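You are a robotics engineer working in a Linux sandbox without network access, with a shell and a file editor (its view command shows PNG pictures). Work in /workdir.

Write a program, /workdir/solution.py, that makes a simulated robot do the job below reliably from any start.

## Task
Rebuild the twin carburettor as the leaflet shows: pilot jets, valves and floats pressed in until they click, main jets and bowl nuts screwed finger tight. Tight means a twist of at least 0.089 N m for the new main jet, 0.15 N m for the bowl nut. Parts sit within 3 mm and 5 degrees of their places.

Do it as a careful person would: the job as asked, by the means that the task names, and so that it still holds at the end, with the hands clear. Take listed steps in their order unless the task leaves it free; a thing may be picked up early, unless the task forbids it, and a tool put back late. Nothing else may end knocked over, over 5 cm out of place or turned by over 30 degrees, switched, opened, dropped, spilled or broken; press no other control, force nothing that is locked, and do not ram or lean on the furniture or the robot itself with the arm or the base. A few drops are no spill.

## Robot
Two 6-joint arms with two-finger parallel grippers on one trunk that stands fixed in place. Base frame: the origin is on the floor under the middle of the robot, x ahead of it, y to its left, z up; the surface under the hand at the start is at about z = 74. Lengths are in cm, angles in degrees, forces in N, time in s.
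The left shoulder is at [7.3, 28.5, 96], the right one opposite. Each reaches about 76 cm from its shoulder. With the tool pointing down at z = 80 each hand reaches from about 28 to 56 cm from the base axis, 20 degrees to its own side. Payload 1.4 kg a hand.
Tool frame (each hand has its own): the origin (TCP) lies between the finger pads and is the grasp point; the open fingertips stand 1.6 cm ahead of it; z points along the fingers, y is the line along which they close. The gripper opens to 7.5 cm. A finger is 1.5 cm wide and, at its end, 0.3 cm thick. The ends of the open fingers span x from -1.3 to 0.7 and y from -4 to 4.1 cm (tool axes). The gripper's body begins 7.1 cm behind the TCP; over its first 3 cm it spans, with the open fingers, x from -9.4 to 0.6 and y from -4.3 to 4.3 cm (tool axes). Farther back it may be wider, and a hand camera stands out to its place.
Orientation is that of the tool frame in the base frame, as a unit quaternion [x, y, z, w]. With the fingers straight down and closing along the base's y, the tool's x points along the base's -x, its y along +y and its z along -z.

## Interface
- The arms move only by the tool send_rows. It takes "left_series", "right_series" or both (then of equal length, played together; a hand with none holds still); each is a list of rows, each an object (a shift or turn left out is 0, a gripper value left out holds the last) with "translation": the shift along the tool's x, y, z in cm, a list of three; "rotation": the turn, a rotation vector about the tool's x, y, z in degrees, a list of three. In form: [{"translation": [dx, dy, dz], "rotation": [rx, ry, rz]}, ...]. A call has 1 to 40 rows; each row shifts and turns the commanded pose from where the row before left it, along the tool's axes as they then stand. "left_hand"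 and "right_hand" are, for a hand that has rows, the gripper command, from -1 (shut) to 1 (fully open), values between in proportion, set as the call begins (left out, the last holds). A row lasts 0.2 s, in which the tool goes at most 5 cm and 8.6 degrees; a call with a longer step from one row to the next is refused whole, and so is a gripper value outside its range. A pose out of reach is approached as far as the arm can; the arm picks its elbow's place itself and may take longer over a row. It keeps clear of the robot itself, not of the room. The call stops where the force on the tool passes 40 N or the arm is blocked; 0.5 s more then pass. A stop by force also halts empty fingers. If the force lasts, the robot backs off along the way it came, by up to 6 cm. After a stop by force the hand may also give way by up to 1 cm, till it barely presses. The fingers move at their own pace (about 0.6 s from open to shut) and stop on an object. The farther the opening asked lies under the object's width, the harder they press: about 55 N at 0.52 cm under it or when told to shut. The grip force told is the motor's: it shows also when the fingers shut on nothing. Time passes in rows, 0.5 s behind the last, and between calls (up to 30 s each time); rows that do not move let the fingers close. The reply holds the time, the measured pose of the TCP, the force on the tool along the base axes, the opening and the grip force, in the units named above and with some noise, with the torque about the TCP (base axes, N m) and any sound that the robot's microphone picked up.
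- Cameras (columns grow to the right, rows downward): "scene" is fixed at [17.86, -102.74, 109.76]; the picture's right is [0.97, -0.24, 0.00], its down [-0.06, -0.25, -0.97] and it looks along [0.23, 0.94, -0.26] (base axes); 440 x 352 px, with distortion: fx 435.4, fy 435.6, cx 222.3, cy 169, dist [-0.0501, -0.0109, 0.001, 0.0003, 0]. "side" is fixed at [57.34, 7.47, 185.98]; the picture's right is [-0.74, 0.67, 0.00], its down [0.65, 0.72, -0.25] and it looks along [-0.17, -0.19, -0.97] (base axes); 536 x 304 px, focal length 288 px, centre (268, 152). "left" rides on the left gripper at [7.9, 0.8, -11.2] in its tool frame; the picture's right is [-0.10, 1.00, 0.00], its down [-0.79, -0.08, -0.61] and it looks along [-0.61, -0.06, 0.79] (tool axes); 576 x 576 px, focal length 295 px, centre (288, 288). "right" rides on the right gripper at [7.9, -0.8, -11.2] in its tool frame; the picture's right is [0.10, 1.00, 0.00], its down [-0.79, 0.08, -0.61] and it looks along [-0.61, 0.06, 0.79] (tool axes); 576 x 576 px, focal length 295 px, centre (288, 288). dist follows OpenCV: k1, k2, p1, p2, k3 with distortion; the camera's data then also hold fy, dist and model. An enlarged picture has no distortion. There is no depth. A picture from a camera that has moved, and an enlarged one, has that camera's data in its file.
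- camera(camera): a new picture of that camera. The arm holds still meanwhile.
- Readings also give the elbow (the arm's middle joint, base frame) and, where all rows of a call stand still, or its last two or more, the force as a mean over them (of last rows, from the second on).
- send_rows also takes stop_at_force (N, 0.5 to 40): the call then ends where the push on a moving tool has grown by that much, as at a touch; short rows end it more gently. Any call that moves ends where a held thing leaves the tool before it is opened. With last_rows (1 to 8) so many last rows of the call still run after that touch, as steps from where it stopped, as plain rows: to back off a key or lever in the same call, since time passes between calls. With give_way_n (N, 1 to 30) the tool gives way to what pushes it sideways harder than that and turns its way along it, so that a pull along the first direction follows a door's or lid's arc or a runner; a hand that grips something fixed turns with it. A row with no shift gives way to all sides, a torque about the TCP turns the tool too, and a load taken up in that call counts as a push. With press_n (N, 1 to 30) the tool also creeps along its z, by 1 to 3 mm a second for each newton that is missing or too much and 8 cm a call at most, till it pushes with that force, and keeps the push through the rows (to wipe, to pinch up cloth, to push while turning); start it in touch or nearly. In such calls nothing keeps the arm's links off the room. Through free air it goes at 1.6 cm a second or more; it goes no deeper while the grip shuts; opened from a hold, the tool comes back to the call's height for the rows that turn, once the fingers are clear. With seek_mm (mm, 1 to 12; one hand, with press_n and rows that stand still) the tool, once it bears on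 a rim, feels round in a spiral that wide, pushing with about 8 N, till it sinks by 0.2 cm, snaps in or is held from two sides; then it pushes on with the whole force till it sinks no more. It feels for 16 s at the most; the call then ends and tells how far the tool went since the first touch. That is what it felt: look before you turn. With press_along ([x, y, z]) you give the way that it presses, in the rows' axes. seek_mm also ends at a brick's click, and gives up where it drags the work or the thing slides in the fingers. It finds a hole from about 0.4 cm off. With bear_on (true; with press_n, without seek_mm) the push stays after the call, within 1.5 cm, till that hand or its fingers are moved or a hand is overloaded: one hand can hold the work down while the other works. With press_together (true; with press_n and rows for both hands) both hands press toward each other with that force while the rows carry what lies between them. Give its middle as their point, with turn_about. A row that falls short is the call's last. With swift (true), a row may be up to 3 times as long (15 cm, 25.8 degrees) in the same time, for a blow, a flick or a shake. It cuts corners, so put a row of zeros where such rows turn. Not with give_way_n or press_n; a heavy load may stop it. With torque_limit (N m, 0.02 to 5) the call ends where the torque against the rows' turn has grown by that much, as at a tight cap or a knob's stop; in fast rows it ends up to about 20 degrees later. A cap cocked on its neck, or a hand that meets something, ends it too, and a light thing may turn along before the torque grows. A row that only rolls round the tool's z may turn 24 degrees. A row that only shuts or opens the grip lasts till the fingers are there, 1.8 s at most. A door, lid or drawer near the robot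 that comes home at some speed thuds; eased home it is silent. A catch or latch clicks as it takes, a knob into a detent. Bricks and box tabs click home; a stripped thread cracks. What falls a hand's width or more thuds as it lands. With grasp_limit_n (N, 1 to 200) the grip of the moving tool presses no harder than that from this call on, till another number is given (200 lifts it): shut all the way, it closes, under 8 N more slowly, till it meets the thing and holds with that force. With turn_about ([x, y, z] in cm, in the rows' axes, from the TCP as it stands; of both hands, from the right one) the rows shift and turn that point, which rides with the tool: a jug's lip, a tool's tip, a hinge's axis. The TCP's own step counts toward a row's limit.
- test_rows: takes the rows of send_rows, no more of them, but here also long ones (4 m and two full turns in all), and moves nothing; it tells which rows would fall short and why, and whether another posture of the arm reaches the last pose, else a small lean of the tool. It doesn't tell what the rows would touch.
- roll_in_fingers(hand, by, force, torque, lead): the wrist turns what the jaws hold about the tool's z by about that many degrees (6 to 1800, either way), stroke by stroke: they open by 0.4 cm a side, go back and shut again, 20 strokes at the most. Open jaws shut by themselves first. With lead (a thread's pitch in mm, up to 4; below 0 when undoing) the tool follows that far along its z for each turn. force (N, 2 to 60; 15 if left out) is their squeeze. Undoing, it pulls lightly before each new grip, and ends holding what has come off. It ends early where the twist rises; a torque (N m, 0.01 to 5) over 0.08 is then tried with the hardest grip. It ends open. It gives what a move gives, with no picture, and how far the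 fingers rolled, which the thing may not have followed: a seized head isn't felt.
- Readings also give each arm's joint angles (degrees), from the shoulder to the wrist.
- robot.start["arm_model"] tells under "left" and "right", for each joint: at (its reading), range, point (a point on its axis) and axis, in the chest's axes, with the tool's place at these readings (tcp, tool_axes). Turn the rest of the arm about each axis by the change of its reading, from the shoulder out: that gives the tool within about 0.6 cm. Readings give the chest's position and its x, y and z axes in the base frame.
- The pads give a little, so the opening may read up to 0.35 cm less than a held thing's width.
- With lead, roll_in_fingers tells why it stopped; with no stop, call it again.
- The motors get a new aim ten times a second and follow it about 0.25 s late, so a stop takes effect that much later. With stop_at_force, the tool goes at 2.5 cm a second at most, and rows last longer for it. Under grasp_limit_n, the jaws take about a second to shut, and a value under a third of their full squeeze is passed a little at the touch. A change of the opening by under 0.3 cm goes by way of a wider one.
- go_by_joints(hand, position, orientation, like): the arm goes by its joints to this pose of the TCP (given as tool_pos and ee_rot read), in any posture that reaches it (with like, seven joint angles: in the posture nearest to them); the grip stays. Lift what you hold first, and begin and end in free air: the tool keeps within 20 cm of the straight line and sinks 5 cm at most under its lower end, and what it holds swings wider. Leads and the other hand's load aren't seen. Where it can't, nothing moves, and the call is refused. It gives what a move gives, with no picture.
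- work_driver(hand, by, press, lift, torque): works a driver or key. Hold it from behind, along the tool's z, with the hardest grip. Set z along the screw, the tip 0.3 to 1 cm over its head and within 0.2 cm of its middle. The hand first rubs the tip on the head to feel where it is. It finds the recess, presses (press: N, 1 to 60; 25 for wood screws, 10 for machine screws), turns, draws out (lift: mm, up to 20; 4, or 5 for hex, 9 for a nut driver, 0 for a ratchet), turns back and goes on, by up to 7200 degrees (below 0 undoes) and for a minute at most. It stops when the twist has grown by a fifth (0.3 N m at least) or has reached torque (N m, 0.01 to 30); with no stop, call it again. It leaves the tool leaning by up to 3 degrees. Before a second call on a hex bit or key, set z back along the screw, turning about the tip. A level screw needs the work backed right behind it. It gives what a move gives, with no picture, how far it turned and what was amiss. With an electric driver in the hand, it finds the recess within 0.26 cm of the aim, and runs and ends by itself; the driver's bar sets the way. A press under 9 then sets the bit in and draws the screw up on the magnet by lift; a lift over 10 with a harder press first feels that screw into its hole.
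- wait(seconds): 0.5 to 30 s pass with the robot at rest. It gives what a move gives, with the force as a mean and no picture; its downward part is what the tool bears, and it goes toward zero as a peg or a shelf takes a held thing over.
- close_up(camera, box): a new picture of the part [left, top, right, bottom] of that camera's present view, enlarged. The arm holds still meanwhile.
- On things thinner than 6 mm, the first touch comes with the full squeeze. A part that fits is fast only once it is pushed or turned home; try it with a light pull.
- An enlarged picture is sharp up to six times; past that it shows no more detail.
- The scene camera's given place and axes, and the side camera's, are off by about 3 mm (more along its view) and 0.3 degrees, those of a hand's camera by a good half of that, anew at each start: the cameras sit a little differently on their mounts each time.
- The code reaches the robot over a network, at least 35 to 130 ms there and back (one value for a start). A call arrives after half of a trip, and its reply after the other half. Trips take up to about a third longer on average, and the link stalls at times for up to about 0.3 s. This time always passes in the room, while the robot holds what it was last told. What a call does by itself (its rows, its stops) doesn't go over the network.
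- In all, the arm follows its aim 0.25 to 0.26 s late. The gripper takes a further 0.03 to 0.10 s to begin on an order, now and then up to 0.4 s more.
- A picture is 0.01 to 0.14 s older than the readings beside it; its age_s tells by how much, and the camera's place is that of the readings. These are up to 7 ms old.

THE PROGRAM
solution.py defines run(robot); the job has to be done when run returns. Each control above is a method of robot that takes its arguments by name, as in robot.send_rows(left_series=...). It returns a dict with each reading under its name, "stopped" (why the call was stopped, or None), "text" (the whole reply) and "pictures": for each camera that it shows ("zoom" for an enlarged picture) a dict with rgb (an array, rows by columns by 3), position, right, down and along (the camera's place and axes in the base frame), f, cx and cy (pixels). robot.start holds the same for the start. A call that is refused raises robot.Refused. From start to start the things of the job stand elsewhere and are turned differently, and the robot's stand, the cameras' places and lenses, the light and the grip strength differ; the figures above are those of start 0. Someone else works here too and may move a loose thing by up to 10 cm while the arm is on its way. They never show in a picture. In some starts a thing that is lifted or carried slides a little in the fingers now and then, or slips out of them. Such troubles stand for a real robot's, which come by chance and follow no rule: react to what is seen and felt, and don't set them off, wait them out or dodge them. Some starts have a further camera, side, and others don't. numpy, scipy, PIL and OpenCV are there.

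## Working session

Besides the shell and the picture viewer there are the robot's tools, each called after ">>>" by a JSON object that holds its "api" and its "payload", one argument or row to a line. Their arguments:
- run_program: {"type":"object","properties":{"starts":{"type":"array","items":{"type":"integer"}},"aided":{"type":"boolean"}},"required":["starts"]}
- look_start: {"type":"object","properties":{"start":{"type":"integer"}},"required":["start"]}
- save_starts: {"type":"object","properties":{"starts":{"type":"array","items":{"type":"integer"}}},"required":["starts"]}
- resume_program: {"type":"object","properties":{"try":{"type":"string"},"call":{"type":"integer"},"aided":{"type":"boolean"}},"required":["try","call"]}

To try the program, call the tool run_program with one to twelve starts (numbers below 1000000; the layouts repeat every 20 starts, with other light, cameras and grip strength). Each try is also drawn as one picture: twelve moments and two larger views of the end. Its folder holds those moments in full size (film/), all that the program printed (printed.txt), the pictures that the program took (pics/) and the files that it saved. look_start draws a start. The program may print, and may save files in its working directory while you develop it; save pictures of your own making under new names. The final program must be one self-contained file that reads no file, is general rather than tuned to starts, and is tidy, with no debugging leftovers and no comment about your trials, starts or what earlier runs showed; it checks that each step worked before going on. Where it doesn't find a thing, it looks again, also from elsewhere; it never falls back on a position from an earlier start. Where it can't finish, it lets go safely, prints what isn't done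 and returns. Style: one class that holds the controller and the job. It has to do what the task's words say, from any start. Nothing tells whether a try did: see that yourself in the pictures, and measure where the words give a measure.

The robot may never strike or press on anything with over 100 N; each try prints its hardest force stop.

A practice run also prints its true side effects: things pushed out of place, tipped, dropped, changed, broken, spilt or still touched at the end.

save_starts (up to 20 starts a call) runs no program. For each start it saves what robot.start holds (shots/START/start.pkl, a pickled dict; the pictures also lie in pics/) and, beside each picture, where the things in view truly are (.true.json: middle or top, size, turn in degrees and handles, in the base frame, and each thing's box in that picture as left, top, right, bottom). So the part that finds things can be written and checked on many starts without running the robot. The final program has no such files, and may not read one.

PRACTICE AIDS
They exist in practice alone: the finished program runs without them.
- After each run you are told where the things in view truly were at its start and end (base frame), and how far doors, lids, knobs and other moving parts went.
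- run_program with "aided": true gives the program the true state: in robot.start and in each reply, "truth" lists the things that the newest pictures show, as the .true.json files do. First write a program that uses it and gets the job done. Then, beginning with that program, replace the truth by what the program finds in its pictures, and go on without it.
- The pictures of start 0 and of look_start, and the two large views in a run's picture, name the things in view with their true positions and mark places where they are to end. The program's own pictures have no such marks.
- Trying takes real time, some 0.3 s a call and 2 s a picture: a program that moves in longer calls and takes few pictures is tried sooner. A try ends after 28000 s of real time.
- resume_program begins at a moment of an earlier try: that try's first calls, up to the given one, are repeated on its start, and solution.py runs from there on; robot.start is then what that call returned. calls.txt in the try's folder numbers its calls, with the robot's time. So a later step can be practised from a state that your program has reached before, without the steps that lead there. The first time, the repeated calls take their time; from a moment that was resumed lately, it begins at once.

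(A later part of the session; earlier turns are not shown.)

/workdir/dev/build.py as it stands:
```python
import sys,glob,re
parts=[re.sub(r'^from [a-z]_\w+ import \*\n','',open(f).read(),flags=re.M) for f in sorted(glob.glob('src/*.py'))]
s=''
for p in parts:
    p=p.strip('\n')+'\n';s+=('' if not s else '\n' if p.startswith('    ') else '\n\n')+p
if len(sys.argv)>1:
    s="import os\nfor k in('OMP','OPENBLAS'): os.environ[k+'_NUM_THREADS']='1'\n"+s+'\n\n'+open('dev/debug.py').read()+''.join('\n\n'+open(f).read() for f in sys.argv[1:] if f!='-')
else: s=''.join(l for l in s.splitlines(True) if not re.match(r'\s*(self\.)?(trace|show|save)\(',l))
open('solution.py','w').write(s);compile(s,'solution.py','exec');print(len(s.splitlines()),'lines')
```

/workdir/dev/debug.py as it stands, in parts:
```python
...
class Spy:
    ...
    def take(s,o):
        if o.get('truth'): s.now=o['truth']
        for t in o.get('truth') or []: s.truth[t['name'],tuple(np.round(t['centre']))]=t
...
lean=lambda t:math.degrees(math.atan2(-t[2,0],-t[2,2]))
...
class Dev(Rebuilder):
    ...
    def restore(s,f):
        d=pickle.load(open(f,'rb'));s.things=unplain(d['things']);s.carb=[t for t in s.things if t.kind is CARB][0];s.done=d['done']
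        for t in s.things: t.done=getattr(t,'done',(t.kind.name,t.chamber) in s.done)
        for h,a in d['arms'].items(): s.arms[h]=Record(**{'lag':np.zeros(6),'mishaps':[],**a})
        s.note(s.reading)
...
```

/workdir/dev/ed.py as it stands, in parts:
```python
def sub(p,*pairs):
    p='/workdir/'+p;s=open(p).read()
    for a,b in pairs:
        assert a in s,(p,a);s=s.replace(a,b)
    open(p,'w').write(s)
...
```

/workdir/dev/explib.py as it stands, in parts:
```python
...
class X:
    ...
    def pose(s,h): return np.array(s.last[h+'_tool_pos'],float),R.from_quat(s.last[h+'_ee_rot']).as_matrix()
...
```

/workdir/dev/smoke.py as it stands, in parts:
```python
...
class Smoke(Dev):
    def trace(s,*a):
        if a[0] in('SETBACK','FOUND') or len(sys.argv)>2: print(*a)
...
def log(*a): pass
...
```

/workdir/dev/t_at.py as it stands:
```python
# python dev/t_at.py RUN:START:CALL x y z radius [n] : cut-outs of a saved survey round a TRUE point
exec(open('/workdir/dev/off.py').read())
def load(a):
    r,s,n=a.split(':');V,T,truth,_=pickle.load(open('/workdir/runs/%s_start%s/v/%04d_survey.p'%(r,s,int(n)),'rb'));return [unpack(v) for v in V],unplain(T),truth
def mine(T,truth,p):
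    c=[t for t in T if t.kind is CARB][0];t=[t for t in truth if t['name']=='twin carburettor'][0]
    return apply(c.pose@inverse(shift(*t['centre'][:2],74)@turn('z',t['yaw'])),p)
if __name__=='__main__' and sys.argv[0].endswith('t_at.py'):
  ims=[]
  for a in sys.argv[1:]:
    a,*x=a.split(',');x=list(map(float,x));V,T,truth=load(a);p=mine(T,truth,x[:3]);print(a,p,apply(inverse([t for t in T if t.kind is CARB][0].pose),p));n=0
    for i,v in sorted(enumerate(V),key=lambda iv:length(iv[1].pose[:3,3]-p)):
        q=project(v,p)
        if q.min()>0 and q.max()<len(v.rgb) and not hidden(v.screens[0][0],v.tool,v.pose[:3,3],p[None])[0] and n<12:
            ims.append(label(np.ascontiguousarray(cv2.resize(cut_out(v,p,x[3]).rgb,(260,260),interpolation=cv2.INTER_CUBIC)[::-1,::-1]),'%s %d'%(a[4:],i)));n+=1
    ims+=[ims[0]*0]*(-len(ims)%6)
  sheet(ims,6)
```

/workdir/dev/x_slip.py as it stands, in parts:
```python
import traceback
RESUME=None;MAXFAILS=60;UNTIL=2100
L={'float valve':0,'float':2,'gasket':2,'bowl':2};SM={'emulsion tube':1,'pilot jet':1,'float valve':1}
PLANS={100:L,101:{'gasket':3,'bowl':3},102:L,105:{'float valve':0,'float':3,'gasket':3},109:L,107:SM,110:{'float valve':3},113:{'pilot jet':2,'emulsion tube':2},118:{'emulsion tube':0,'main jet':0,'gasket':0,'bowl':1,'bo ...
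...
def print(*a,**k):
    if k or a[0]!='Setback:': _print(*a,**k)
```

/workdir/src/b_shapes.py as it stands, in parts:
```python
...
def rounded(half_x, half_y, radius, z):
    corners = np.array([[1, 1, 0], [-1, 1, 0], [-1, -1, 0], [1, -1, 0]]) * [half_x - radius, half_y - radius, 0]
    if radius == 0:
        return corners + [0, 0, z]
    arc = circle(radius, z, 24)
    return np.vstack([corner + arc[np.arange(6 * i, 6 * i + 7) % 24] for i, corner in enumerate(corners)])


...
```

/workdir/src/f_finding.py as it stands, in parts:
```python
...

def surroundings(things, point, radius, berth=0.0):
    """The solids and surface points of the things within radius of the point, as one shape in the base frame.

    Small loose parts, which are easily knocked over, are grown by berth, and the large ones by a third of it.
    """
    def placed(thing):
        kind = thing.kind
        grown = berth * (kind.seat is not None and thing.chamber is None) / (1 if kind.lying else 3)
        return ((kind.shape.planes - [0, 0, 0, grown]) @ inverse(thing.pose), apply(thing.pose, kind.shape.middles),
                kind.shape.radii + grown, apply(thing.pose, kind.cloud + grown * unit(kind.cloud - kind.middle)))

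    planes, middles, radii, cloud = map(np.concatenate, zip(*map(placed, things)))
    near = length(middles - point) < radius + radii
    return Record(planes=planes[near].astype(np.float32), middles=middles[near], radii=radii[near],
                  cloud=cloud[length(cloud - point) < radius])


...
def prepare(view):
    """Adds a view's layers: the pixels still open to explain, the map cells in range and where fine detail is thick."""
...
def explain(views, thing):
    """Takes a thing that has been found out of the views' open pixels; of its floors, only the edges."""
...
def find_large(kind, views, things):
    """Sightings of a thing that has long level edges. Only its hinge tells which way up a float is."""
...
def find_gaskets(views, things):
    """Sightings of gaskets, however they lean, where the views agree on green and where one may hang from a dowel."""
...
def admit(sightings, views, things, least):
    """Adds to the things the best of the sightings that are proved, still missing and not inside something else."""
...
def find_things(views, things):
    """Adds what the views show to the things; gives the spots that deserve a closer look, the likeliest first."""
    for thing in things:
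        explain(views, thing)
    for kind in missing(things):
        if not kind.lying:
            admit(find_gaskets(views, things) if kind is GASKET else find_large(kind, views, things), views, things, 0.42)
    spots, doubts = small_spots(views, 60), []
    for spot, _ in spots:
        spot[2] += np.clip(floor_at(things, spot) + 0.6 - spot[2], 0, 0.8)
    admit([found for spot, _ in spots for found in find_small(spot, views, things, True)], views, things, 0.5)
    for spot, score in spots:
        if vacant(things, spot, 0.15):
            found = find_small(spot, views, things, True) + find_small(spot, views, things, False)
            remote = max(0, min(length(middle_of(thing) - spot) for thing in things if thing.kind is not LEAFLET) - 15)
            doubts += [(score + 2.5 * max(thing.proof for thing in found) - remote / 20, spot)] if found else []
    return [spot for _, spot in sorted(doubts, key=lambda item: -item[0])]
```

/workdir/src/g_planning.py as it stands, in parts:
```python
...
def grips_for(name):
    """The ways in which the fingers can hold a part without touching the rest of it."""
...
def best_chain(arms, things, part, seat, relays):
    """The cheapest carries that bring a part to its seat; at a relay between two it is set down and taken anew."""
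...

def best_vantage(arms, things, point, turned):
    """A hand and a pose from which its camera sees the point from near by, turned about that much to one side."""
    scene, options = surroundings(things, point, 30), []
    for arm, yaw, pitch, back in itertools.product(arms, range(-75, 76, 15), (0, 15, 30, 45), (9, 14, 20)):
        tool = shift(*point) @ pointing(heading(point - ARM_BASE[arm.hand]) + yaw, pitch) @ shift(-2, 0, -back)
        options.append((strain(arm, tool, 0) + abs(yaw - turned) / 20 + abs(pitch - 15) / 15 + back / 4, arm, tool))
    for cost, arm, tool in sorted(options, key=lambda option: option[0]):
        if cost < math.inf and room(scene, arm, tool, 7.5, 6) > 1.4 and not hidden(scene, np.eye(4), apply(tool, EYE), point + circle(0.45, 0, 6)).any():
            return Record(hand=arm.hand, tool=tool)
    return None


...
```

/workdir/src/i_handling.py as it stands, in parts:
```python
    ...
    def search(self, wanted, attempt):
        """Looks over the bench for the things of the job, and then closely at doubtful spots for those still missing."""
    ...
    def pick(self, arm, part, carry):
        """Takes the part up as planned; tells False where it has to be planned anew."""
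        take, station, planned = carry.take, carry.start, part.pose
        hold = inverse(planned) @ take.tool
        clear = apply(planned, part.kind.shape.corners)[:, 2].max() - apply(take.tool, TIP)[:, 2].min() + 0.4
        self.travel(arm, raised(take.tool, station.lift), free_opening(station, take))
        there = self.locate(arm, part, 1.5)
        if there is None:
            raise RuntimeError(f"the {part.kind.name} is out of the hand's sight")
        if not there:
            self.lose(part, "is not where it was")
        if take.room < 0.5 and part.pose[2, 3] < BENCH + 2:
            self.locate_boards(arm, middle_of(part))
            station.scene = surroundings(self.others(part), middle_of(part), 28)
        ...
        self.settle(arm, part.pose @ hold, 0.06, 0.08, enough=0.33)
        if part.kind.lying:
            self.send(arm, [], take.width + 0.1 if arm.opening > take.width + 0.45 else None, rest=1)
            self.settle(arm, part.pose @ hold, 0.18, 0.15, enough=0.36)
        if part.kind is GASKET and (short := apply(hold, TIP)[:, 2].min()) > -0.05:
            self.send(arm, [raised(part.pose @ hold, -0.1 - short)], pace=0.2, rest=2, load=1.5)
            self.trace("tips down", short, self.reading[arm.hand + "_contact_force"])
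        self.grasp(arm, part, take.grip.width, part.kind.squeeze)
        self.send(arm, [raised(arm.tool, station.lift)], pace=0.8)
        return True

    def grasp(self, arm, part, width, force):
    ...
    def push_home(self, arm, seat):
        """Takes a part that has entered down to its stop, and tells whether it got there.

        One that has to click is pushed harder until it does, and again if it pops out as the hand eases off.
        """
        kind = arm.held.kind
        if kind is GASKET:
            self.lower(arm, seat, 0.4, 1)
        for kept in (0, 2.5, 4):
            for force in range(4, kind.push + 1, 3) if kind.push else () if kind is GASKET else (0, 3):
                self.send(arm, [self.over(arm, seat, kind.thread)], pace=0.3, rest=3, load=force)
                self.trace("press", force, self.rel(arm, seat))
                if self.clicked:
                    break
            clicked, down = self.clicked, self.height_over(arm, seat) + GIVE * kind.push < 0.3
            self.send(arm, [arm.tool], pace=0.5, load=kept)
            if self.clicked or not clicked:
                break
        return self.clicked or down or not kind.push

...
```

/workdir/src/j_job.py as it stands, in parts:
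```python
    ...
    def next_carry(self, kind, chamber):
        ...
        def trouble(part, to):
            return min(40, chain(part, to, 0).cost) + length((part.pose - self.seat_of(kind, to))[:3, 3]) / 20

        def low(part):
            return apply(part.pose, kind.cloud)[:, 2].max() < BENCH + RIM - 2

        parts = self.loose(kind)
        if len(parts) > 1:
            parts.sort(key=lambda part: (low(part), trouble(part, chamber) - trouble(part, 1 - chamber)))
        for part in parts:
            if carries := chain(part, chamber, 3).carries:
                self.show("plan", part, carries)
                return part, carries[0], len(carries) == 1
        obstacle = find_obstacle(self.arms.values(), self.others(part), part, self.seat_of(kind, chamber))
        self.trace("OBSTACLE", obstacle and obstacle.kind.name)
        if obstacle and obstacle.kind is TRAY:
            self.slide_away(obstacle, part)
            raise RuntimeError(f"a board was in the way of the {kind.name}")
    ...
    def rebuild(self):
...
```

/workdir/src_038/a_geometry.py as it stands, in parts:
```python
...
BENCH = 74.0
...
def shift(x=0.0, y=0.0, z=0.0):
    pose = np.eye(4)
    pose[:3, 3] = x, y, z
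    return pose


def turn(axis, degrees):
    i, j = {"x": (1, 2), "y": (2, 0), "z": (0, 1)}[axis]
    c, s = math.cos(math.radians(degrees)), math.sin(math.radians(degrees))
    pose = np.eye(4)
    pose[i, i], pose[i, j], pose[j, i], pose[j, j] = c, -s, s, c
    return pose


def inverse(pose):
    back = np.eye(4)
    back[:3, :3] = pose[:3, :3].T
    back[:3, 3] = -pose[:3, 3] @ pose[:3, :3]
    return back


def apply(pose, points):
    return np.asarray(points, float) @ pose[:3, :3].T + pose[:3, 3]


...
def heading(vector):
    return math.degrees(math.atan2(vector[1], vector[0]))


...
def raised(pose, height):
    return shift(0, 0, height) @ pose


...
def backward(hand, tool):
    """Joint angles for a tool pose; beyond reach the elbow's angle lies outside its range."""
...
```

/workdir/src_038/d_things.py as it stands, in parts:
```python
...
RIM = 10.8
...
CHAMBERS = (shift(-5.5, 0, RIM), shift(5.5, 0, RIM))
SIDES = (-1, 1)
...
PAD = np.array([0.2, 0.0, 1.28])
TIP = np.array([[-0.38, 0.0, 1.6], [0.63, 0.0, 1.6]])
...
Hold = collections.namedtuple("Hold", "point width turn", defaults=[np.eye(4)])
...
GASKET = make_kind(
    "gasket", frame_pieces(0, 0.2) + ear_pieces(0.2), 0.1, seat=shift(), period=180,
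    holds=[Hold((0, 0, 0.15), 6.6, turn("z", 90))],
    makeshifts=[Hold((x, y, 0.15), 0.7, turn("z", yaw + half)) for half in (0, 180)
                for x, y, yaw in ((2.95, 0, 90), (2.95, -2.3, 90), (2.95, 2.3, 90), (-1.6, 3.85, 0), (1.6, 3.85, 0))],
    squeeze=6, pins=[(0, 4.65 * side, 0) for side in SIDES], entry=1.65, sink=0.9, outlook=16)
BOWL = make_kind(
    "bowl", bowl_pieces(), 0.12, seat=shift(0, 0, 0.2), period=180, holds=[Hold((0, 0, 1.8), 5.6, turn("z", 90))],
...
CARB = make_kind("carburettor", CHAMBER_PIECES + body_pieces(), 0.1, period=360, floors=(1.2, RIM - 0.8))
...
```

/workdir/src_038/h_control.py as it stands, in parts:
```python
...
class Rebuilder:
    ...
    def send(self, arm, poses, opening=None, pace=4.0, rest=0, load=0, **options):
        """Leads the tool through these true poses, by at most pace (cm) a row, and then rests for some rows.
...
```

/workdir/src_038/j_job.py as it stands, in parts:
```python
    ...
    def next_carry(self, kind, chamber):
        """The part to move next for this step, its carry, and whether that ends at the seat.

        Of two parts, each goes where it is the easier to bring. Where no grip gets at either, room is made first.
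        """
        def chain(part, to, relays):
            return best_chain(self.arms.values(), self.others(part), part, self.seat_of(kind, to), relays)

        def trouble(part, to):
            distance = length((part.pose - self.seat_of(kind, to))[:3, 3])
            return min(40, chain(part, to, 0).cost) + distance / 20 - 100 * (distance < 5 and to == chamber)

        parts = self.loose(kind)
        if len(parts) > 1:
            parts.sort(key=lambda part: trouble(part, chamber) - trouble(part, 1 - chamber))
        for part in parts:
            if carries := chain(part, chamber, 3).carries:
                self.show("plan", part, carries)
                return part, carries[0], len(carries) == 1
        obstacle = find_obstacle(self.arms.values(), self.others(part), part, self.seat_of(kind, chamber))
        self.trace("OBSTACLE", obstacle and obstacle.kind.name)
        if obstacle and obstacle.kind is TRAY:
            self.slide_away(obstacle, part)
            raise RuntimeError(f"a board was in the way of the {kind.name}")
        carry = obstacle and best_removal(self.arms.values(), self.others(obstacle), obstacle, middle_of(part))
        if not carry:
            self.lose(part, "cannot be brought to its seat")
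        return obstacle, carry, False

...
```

```bash
cd /workdir; cat > /tmp/e.py <<'E'
exec(open('/workdir/dev/ed.py').read())
sub('src/f_finding.py',('''        if not kind.lying:
            admit(find_gaskets(views, things) if kind is GASKET else find_large(kind, views, things), views, things, 0.42)
''','''        if kind is GASKET:
            admit(find_gaskets(views, things), views, things, 0.35)
        elif not kind.lying:
            admit(find_large(kind, views, things), views, things, 0.42)
'''))
E
python /tmp/e.py; cat > dev/t_hang2.py <<'E'
exec(open('/workdir/dev/t_at.py').read())
if os.environ.get('P'):
    GASKET.makeshifts+=[Hold((x*i,y*j,.1),.2,turn('x',90*side)) for x,y in((2.75,3.65),(2.95,1.8),(1.4,3.85)) for i in SIDES for j in SIDES for side in SIDES];GASKET.tips=(50,)
for a in sys.argv[1:]:
    V,T,truth=load(a);T=[t for t in T if t.kind is not GASKET or t.chamber is not None];r,s,n=a.split(':')
    d=pickle.load(open(sorted(glob.glob('/workdir/runs/%s_start%s/state*search.p'%(r,s)))[0],'rb'));arms=[Record(**x) for x in d['arms'].values()]
    for v in V: prepare(v)
    for t in T: explain(V,t)
    admit(find_gaskets(V,T),[],T,.35);g=[t for t in T if t.kind is GASKET and abs(t.pose[2,2])<.5][0];carb=[t for t in T if t.kind is CARB][0]
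    print(a,apply(inverse(carb.pose)@g.pose,rounded(2.9,3.8,0,0)).round(1).tolist(),len(grips_for('gasket')));t0=time.process_time()
    c=best_chain(arms,[t for t in T if t is not g],g,carb.pose@CHAMBERS[1],3)
    print('%.0fs'%(time.process_time()-t0),*['[%s w%.1f at %s %s %.0f/%.2f>%.0f/%.2f c%.0f up %.2f]'%(k.hand[0],k.take.width,apply(inverse(carb.pose)@k.take.tool,PAD).round(1),np.degrees(backward(k.hand,k.take.tool)).round(),lean(k.take.tool),k.take.room,lean(k.leave.tool),k.leave.room,k.cost,k.end.pose[2,2]) for k in c.carries],sep='\n  ')
E
python dev/t_hang2.py 039:101:517 038:69:665; P=1 python dev/t_hang2.py 039:101:517 038:69:665
```

```text
039:101:517 [[10.8, 5.0, 6.2], [6.6, 6.2, 2.4], [1.4, 5.3, 7.8], [5.6, 4.1, 11.6]] 230
0s
038:69:665 [[-6.9, -4.4, 2.1], [-1.8, -4.4, 4.8], [-5.2, -4.2, 11.5], [-10.4, -4.3, 8.9]] 230
0s
039:101:517 [[10.8, 5.0, 6.2], [6.6, 6.2, 2.4], [1.4, 5.3, 7.8], [5.6, 4.1, 11.6]] 1386
11s
  [r w0.2 at [1.6 5.4 7.8] [ 36.  62. -45.  62.  -9. -42.] 2/-0.09>45/1.50 c24 up 0.64]
  [r w6.6 at [  1.5 -14.3   0.4] [48. 41. 12. 27. -0.  3.] 10/0.12>10/-0.03 c10 up 1.00]
038:69:665 [[-6.9, -4.4, 2.1], [-1.8, -4.4, 4.8], [-5.2, -4.2, 11.5], [-10.4, -4.3, 8.9]] 1386
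7s
  [l w0.2 at [-10.2  -4.4   8.8] [-27.  58. -41.  63.   8. -27.] 13/0.38>40/1.50 c18 up 0.64]
  [l w6.6 at [  4.6 -33.3   0.3] [  8.  26.  37.  28. -10.  98.] 10/0.12>10/-0.03 c10 up 1.00]
```

```bash
cd /workdir; cat > /tmp/e.py <<'E'
exec(open('/workdir/dev/ed.py').read())
sub('src/d_things.py',('''    makeshifts=[Hold((x, y, 0.15), 0.7, turn("z", yaw + half)) for half in (0, 180)
                for x, y, yaw in ((2.95, 0, 90), (2.95, -2.3, 90), (2.95, 2.3, 90), (-1.6, 3.85, 0), (1.6, 3.85, 0))],
    squeeze=6,''','''    makeshifts=[Hold((x, y, 0.15), 0.7, turn("z", yaw + half)) for half in (0, 180)
                for x, y, yaw in ((2.95, 0, 90), (2.95, -2.3, 90), (2.95, 2.3, 90), (-1.6, 3.85, 0), (1.6, 3.85, 0))]
    + [Hold((x, 3.6, 0.1), 0.2, turn("x", 90 * side)) for x in (-2.7, 2.7) for side in SIDES],
    tips=(50,), squeeze=6,'''))
sub('src/g_planning.py',('''def best_vantage(''','''def unhooked(part, carb):
    """The move that swings a part which hangs from the carburettor outward about its top, clear of the throats."""
    cloud, normal = apply(part.pose, part.kind.cloud), part.pose[:2, 2]
    outward = normal * (normal @ (part.pose - carb.pose)[:2, 3])
    hinge = shift(*cloud[cloud[:, 2].argmax()]) @ turn("z", heading(outward))
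    return hinge @ turn("y", -20) @ inverse(hinge)


def best_vantage('''))
sub('src/f_finding.py',('''def surroundings(''','''def top_of(thing):
    return apply(thing.pose, thing.kind.shape.corners)[:, 2].max()


def surroundings('''))
sub('src/i_handling.py',('''        clear = apply(planned, part.kind.shape.corners)[:, 2].max() - apply(take.tool, TIP)[:, 2].min() + 0.4
''','''        clear = min(top_of(part) - apply(take.tool, TIP)[:, 2].min() + 0.4, station.lift)
'''),('''        self.send(arm, [raised(arm.tool, station.lift)], pace=0.8)
        return True
''','''        hangs = part.kind is GASKET and abs(part.pose[2, 2]) < 0.5 and top_of(part) > BENCH + RIM
        free = unhooked(part, self.carb) @ arm.tool if hangs else arm.tool
        self.send(arm, [free] * hangs + [raised(free, station.lift)], pace=0.8)
        return True
'''))
sub('src/i_handling.py',('[free] * hangs + [raised(free, station.lift)]','[free, raised(free, station.lift)][0 if hangs else 1:]'))
sub('src/j_job.py',('''        def low(part):
            return apply(part.pose, kind.cloud)[:, 2].max() < BENCH + RIM - 2

''',''),('''            parts.sort(key=lambda part: (low(part), trouble(part, chamber) - trouble(part, 1 - chamber)))
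''','''            parts.sort(key=lambda part: trouble(part, chamber) - trouble(part, 1 - chamber))
            parts.sort(key=lambda part: top_of(part) < BENCH + RIM - 2)
'''))
E
python /tmp/e.py; ls runs/038_start69/state_06*; cat > dev/x_res.py <<'E'
import traceback
RESUME='/workdir/runs/038_start69/state_0665_search.p';MAXFAILS=4;STEPS=1
class Part(Dev):
    def steps_left(s):
        L=super().steps_left();s.n0=getattr(s,'n0',len(L))
        return L if len(L)>s.n0-STEPS else []
def run(robot):
    s=Part(Spy(robot,int(RESUME.split('state_')[1][:4])));s.done=[]
    try:
        s.restore(RESUME);s.outdated=False
        s.rebuild()
    except Exception: log('CRASH',traceback.format_exc())
    s.trace('END',len(set(s.done)),'cpu',time.process_time(),'mem',resource.getrusage(0).ru_maxrss//1024)
E
python dev/build.py dev/x_res.py; python dev/smoke.py 0 | tail -3; python dev/t_hang2.py 038:69:665
```

```text
runs/038_start69/state_0665_search.p
2470 lines
FOUND [] []
emulsion [r 10/1.50>10/0.10 c5]; emulsion [r 10/1.50>10/0.10 c4]; pilot je [l 30/1.14>30/0.20 c7]; pilot je [r 10/1.38>10/0.22 c4]; float va [r 15/0.98>15/0.05 c8]; float va [r 10/0.89>10/0.07 c6]; main jet [r 30/0.20>30/0.07 c8]; main jet [r 10/0.20>10/0.13 c6]; float [l 29/0.84>30/0.16 c11]; float [r 10/0.96>10/0.24 c6]; gasket [l 30/0.65>30/-0.03 c11]; gasket [r 10/0.77>10/-0.03 c8]; bowl [l 35/1.24>35/0.33 c8]; bowl [r 11/1.32>10/0.41 c5]; bowl nut [l 30/1.50>30/0.24 c6]; bowl nut [r 20/1.50>20/0.26 c4]; The carburettor is rebuilt.
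0 411 calls 86.667964241
038:69:665 [[-6.9, -4.4, 2.1], [-1.8, -4.4, 4.8], [-5.2, -4.2, 11.5], [-10.4, -4.3, 8.9]] 418
3s
  [l w0.2 at [-10.1  -4.4   8.8] [-27.  58. -41.  63.   8. -27.] 13/0.31>40/1.50 c18 up 0.64]
  [l w6.6 at [  4.6 -33.3   0.3] [  8.  26.  37.  28. -10.  98.] 10/0.12>10/-0.03 c10 up 1.00]
```

>>> {"api": "resume_program", "payload": {
  "try": "038_start69",
  "call": 665,
  "aided": true
}}

```text
start 69: the program ran to its end; ended at 1283 s after 122 calls; force stops 0; side effects: none; picture: runs/040_start69/film.png
truly, at the start (base frame, cm): twin carburettor middle [39.8, 3.4, 80.2], turned -177.0 degrees; emulsion tube middle [30.3, 13.6, 76.7], turned -109.0 degrees; bowl gasket middle [47.7, 17.3, 75.9], turned -92.0 degrees; carburettor bowl middle [41.9, 40.1, 75.7], turned -40.0 degrees; emulsion tube middle [29.2, -16.0, 75.6], turned 96.0 degrees; bowl gasket middle [47.8, -31.0, 75.9], turned -90.0 degrees; carburettor bowl middle [47.6, -11.8, 76.2], turned 60.0 degrees; new main jet middle [32.4, 25.1, 77.5], turned -92.0 degrees; new pilot jet middle [26.7, 19.6, 75.1], turned -52.0 degrees; float valve middle [36.8, 28.8, 75.7], turned -1.0 degrees; carburettor float middle [49.1, 24.7, 76.0], turned 85.0 degrees; bowl nut middle [37.4, 23.9, 76.7], turned 23.0 degrees; new main jet middle [32.2, -23.8, 77.5], turned -90.0 degrees; new pilot jet middle [36.7, -6.0, 75.1], turned 140.0 degrees; float valve middle [37.4, -25.6, 75.7], turned 51.0 degrees; carburettor float middle [31.2, -38.0, 75.6], turned 103.0 degrees
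truly, at the end (base frame, cm): twin carburettor middle [39.9, 3.4, 80.2], turned -177.0 degrees; emulsion tube middle [45.3, 3.7, 85.7], turned -129.0 degrees; bowl gasket middle [45.3, 3.7, 84.9], turned 2.0 degrees; carburettor bowl middle [41.9, 40.1, 75.7], turned -40.0 degrees; emulsion tube middle [34.4, 3.2, 85.7], turned 100.0 degrees; bowl gasket middle [47.8, -31.0, 75.9], turned -90.0 degrees; carburettor bowl middle [47.6, -11.8, 76.2], turned 60.0 degrees; new main jet middle [45.3, 3.7, 87.4], turned -122.0 degrees; new pilot jet middle [34.3, 5.0, 85.3], turned -8.0 degrees; carburettor float middle [45.4, 3.4, 85.2], turned -177.0 degrees; bowl nut middle [37.4, 23.9, 76.7], turned 24.0 degrees; new main jet middle [34.4, 3.2, 87.4], turned 4.0 degrees; new pilot jet middle [45.3, 5.5, 85.3], turned 156.0 degrees; carburettor float middle [34.4, 2.9, 85.2], turned -177.0 degrees; bowl nut middle [30.9, -7.3, 75.9], turned 146.0 degrees; carburettor parts board middle [42.0, -26.0, 75.7], turned -90.0 degrees
Setback: the gasket did not stay where it was put
The carburettor is rebuilt.
```

```bash
cd /workdir; cut -c1-170 runs/040_start69/log.txt | grep -v settled | head -60
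```

```text
666 t1057 ===== gasket 0 0
666 t1057 PLAN [46.6  7.1 81. ] up 0.03 [l 13/0.24>40/1.50 c18 @[43.3 26.6 78.9]] [l 20/0.09>20/-0.03 c11 @[46.3  2.6 84.8]]
668 t1073 locate [-0.    0.08  0.25] [0.3 0.1 2. ] share 0.65 len 53.0
671 t1076 locate [ 0.11 -0.14 -0.22] [-0.2 -0.  -1.7] share 0.66 len 50.8
674 t1081 tips down 0.1 [1.6, -0.4, 0.6]
675 t1083 shut 0.17 8.3 [-3.06  2.63  0.09]
676 t1085 bring 4.09 1.5 [-19.  18.  61. -44.  10.  46.]
678 t1092 held [-0.09  0.11 -0.03] [-0.6  0.2  0.5] share 0.73 len 72.4
678 t1092 bring 3.14 1.5 [-19.  18.  61. -43.   9.  46.]
680 t1095 lower 0 [-0.06  0.15] h 0.12 tilt 0.6 F [0.4, 0.0, 0.3] Tz 0.01 op 0.17
681 t1097 lower 0 [0.19 0.14] h -0.03 tilt 0.7 F [-1.0, -0.6, 0.7] Tz 0.01 op 0.17
682 t1098 lower 0 [0.26 0.14] h -0.14 tilt 0.8 F [0.2, 0.5, 0.6] Tz 0.01 op 0.17
683 t1101 lower 1.7 [ 0.36 -0.26] h -0.69 tilt 0.8 F [-0.2, -1.7, 2.2] Tz -0.05 op 0.24
684 t1102 lower 1.7 [ 0.65 -0.21] h -1.04 tilt 0.6 F [-0.2, -0.5, 3.3] Tz 0.02 op 0.28
685 t1103 lower 1.7 [ 0.78 -0.1 ] h -1.16 tilt 0.1 F [0.4, -0.8, 2.2] Tz -0.05 op 0.28
688 t1108 rose [ 0.13 -0.09  3.03] 1.01
689 t1108 locate [ 0.44  0.49 -0.1 ] [-1.1  1.3  0.2] share 0.13 len 63.0
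689 t1108 SETBACK the gasket did not stay where it was put
   at left [45.4 22.4 83.5] lean 43 [-18.  15.  59. -36.   7.  49.] op 1.01
692 t1113 ===== gasket 0 1
694 t1117 carb [0.03 0.05 0.01] [ 0.1 -0.1 -0. ] share 0.71 len 226.1
695 t1117 locate [-0.    0.03 -0.14] [-0.   0.   0.1] share 0.70 len 58.6
697 t1121 carb [ 0.    0.04 -0.02] [-0.   0.1  0. ] share 0.68 len 145.6
698 t1121 locate [-0.02 -0.   -0.16] [ 0.  -0.2 -0.1] share 0.60 len 63.0
700 t1125 carb [ 0.01 -0.05  0.03] [ 0.1 -0.2 -0. ] share 0.69 len 220.8
701 t1125 locate [-0.    0.04 -0.14] [-0.1  0.1  0.1] share 0.70 len 58.6
703 t1128 carb [-0.02  0.05 -0.03] [-0.2  0.2  0.1] share 0.67 len 146.7
704 t1128 locate [-0.02 -0.01 -0.15] [ 0.1 -0.2 -0.1] share 0.60 len 63.2
757 t1220 FOUND [] []
757 t1220 PLAN [44.4 25.8 74.9] up 1.00 [l 20/0.12>20/-0.03 c10 @[46.3  2.7 84.9]]
759 t1244 locate [-0.12  0.06  0.09] [ 0.1 -0.1  0.1] share 0.84 len 65.4
760 t1244 board [-0.11  0.1   0.05] [-0.1  0.   0.1] share 0.84 len 38.7
762 t1246 locate [-0.01 -0.01  0.01] [ 0.   0.1 -0. ] share 0.83 len 63.8
766 t1250 tips down 0.14 [0.0, 0.7, 5.0]
767 t1252 shut 6.54 7.1 [-0.   -0.02  0.42]
768 t1254 bring 5.07 -0.03 [-32.  46. -25.  57. -16.  55.]
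770 t1262 held [ 0.01  0.12 -0.11] [-3.   0.3 -0.3] share 0.62 len 69.6
770 t1262 bring 3.76 0.06 [-34.  48. -29.  60. -14.  54.]
771 t1262 carb [0.08 0.   0.02] [ 0.1 -0.2  0. ] share 0.68 len 208.8
775 t1266 carb [-0.02 -0.02 -0.02] [ 0.  -0.  -0.1] share 0.68 len 174.1
778 t1268 hover [-0.01  0.06] h 1.96 tilt 0.3 F [3.1, -3.0, 0.8] Tz 0.01 op 6.54
779 t1270 lower 0 [-0.09  0.05] h 1.36 tilt 0.4 F [0.2, 1.1, -0.5] Tz 0.01 op 6.54
780 t1272 lower 0 [-0.   -0.05] h 0.88 tilt 0.1 F [0.0, 0.3, 1.0] Tz 0.02 op 6.54
781 t1273 lower 0 [-0.07 -0.12] h 0.21 tilt 0.3 F [0.4, 1.0, 0.7] Tz 0.0 op 6.54
784 t1277 rose [ 0.16 -0.15  3.74] 7.46
785 t1277 carb [0.02 0.   0.03] [-0.   0.1  0.1] share 0.68 len 210.4
786 t1277 locate [-0.07 -0.02 -0.02] [-0.1 -0.  -0.2] share 0.82 len 64.6
786 t1277 SEATED? [-0.07 -0.02 -0.02 -0.06 -0.02 -0.21]
786 t1277 DONE gasket 0 cpu 36 [([45.3, 3.7, 84.9], 0), ([47.8, -31.0, 75.9], 0)]
787 t1282 END 11 cpu 35.56 mem 308
```

```bash
cd /workdir; python - <<'E'
import re
s=open('dev/x_slip.py').read()
s=re.sub(r'PLANS=.*\n',"T='emulsion tube';PLANS={120:{T:0,'float':3},121:{T:0,'float':3},122:{T:0,'main jet':0,'float':3},125:{'float':2,'gasket':3},129:{T:0,'float':2,'gasket':2,'bowl':2},127:{T:2,'pilot jet':2},131:{T:0,'float valve':3},133:{'pilot jet':2,'float':2},138:{T:0,'main jet':3},123:{'gasket':2,'bowl':2}}\n",s).replace('UNTIL=2100','UNTIL=1700')
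open('dev/x_slip.py','w').write(s)
E
python dev/build.py dev/x_slip.py; rm -rf src_040; cp -r src src_040
```

```text
2494 lines
```

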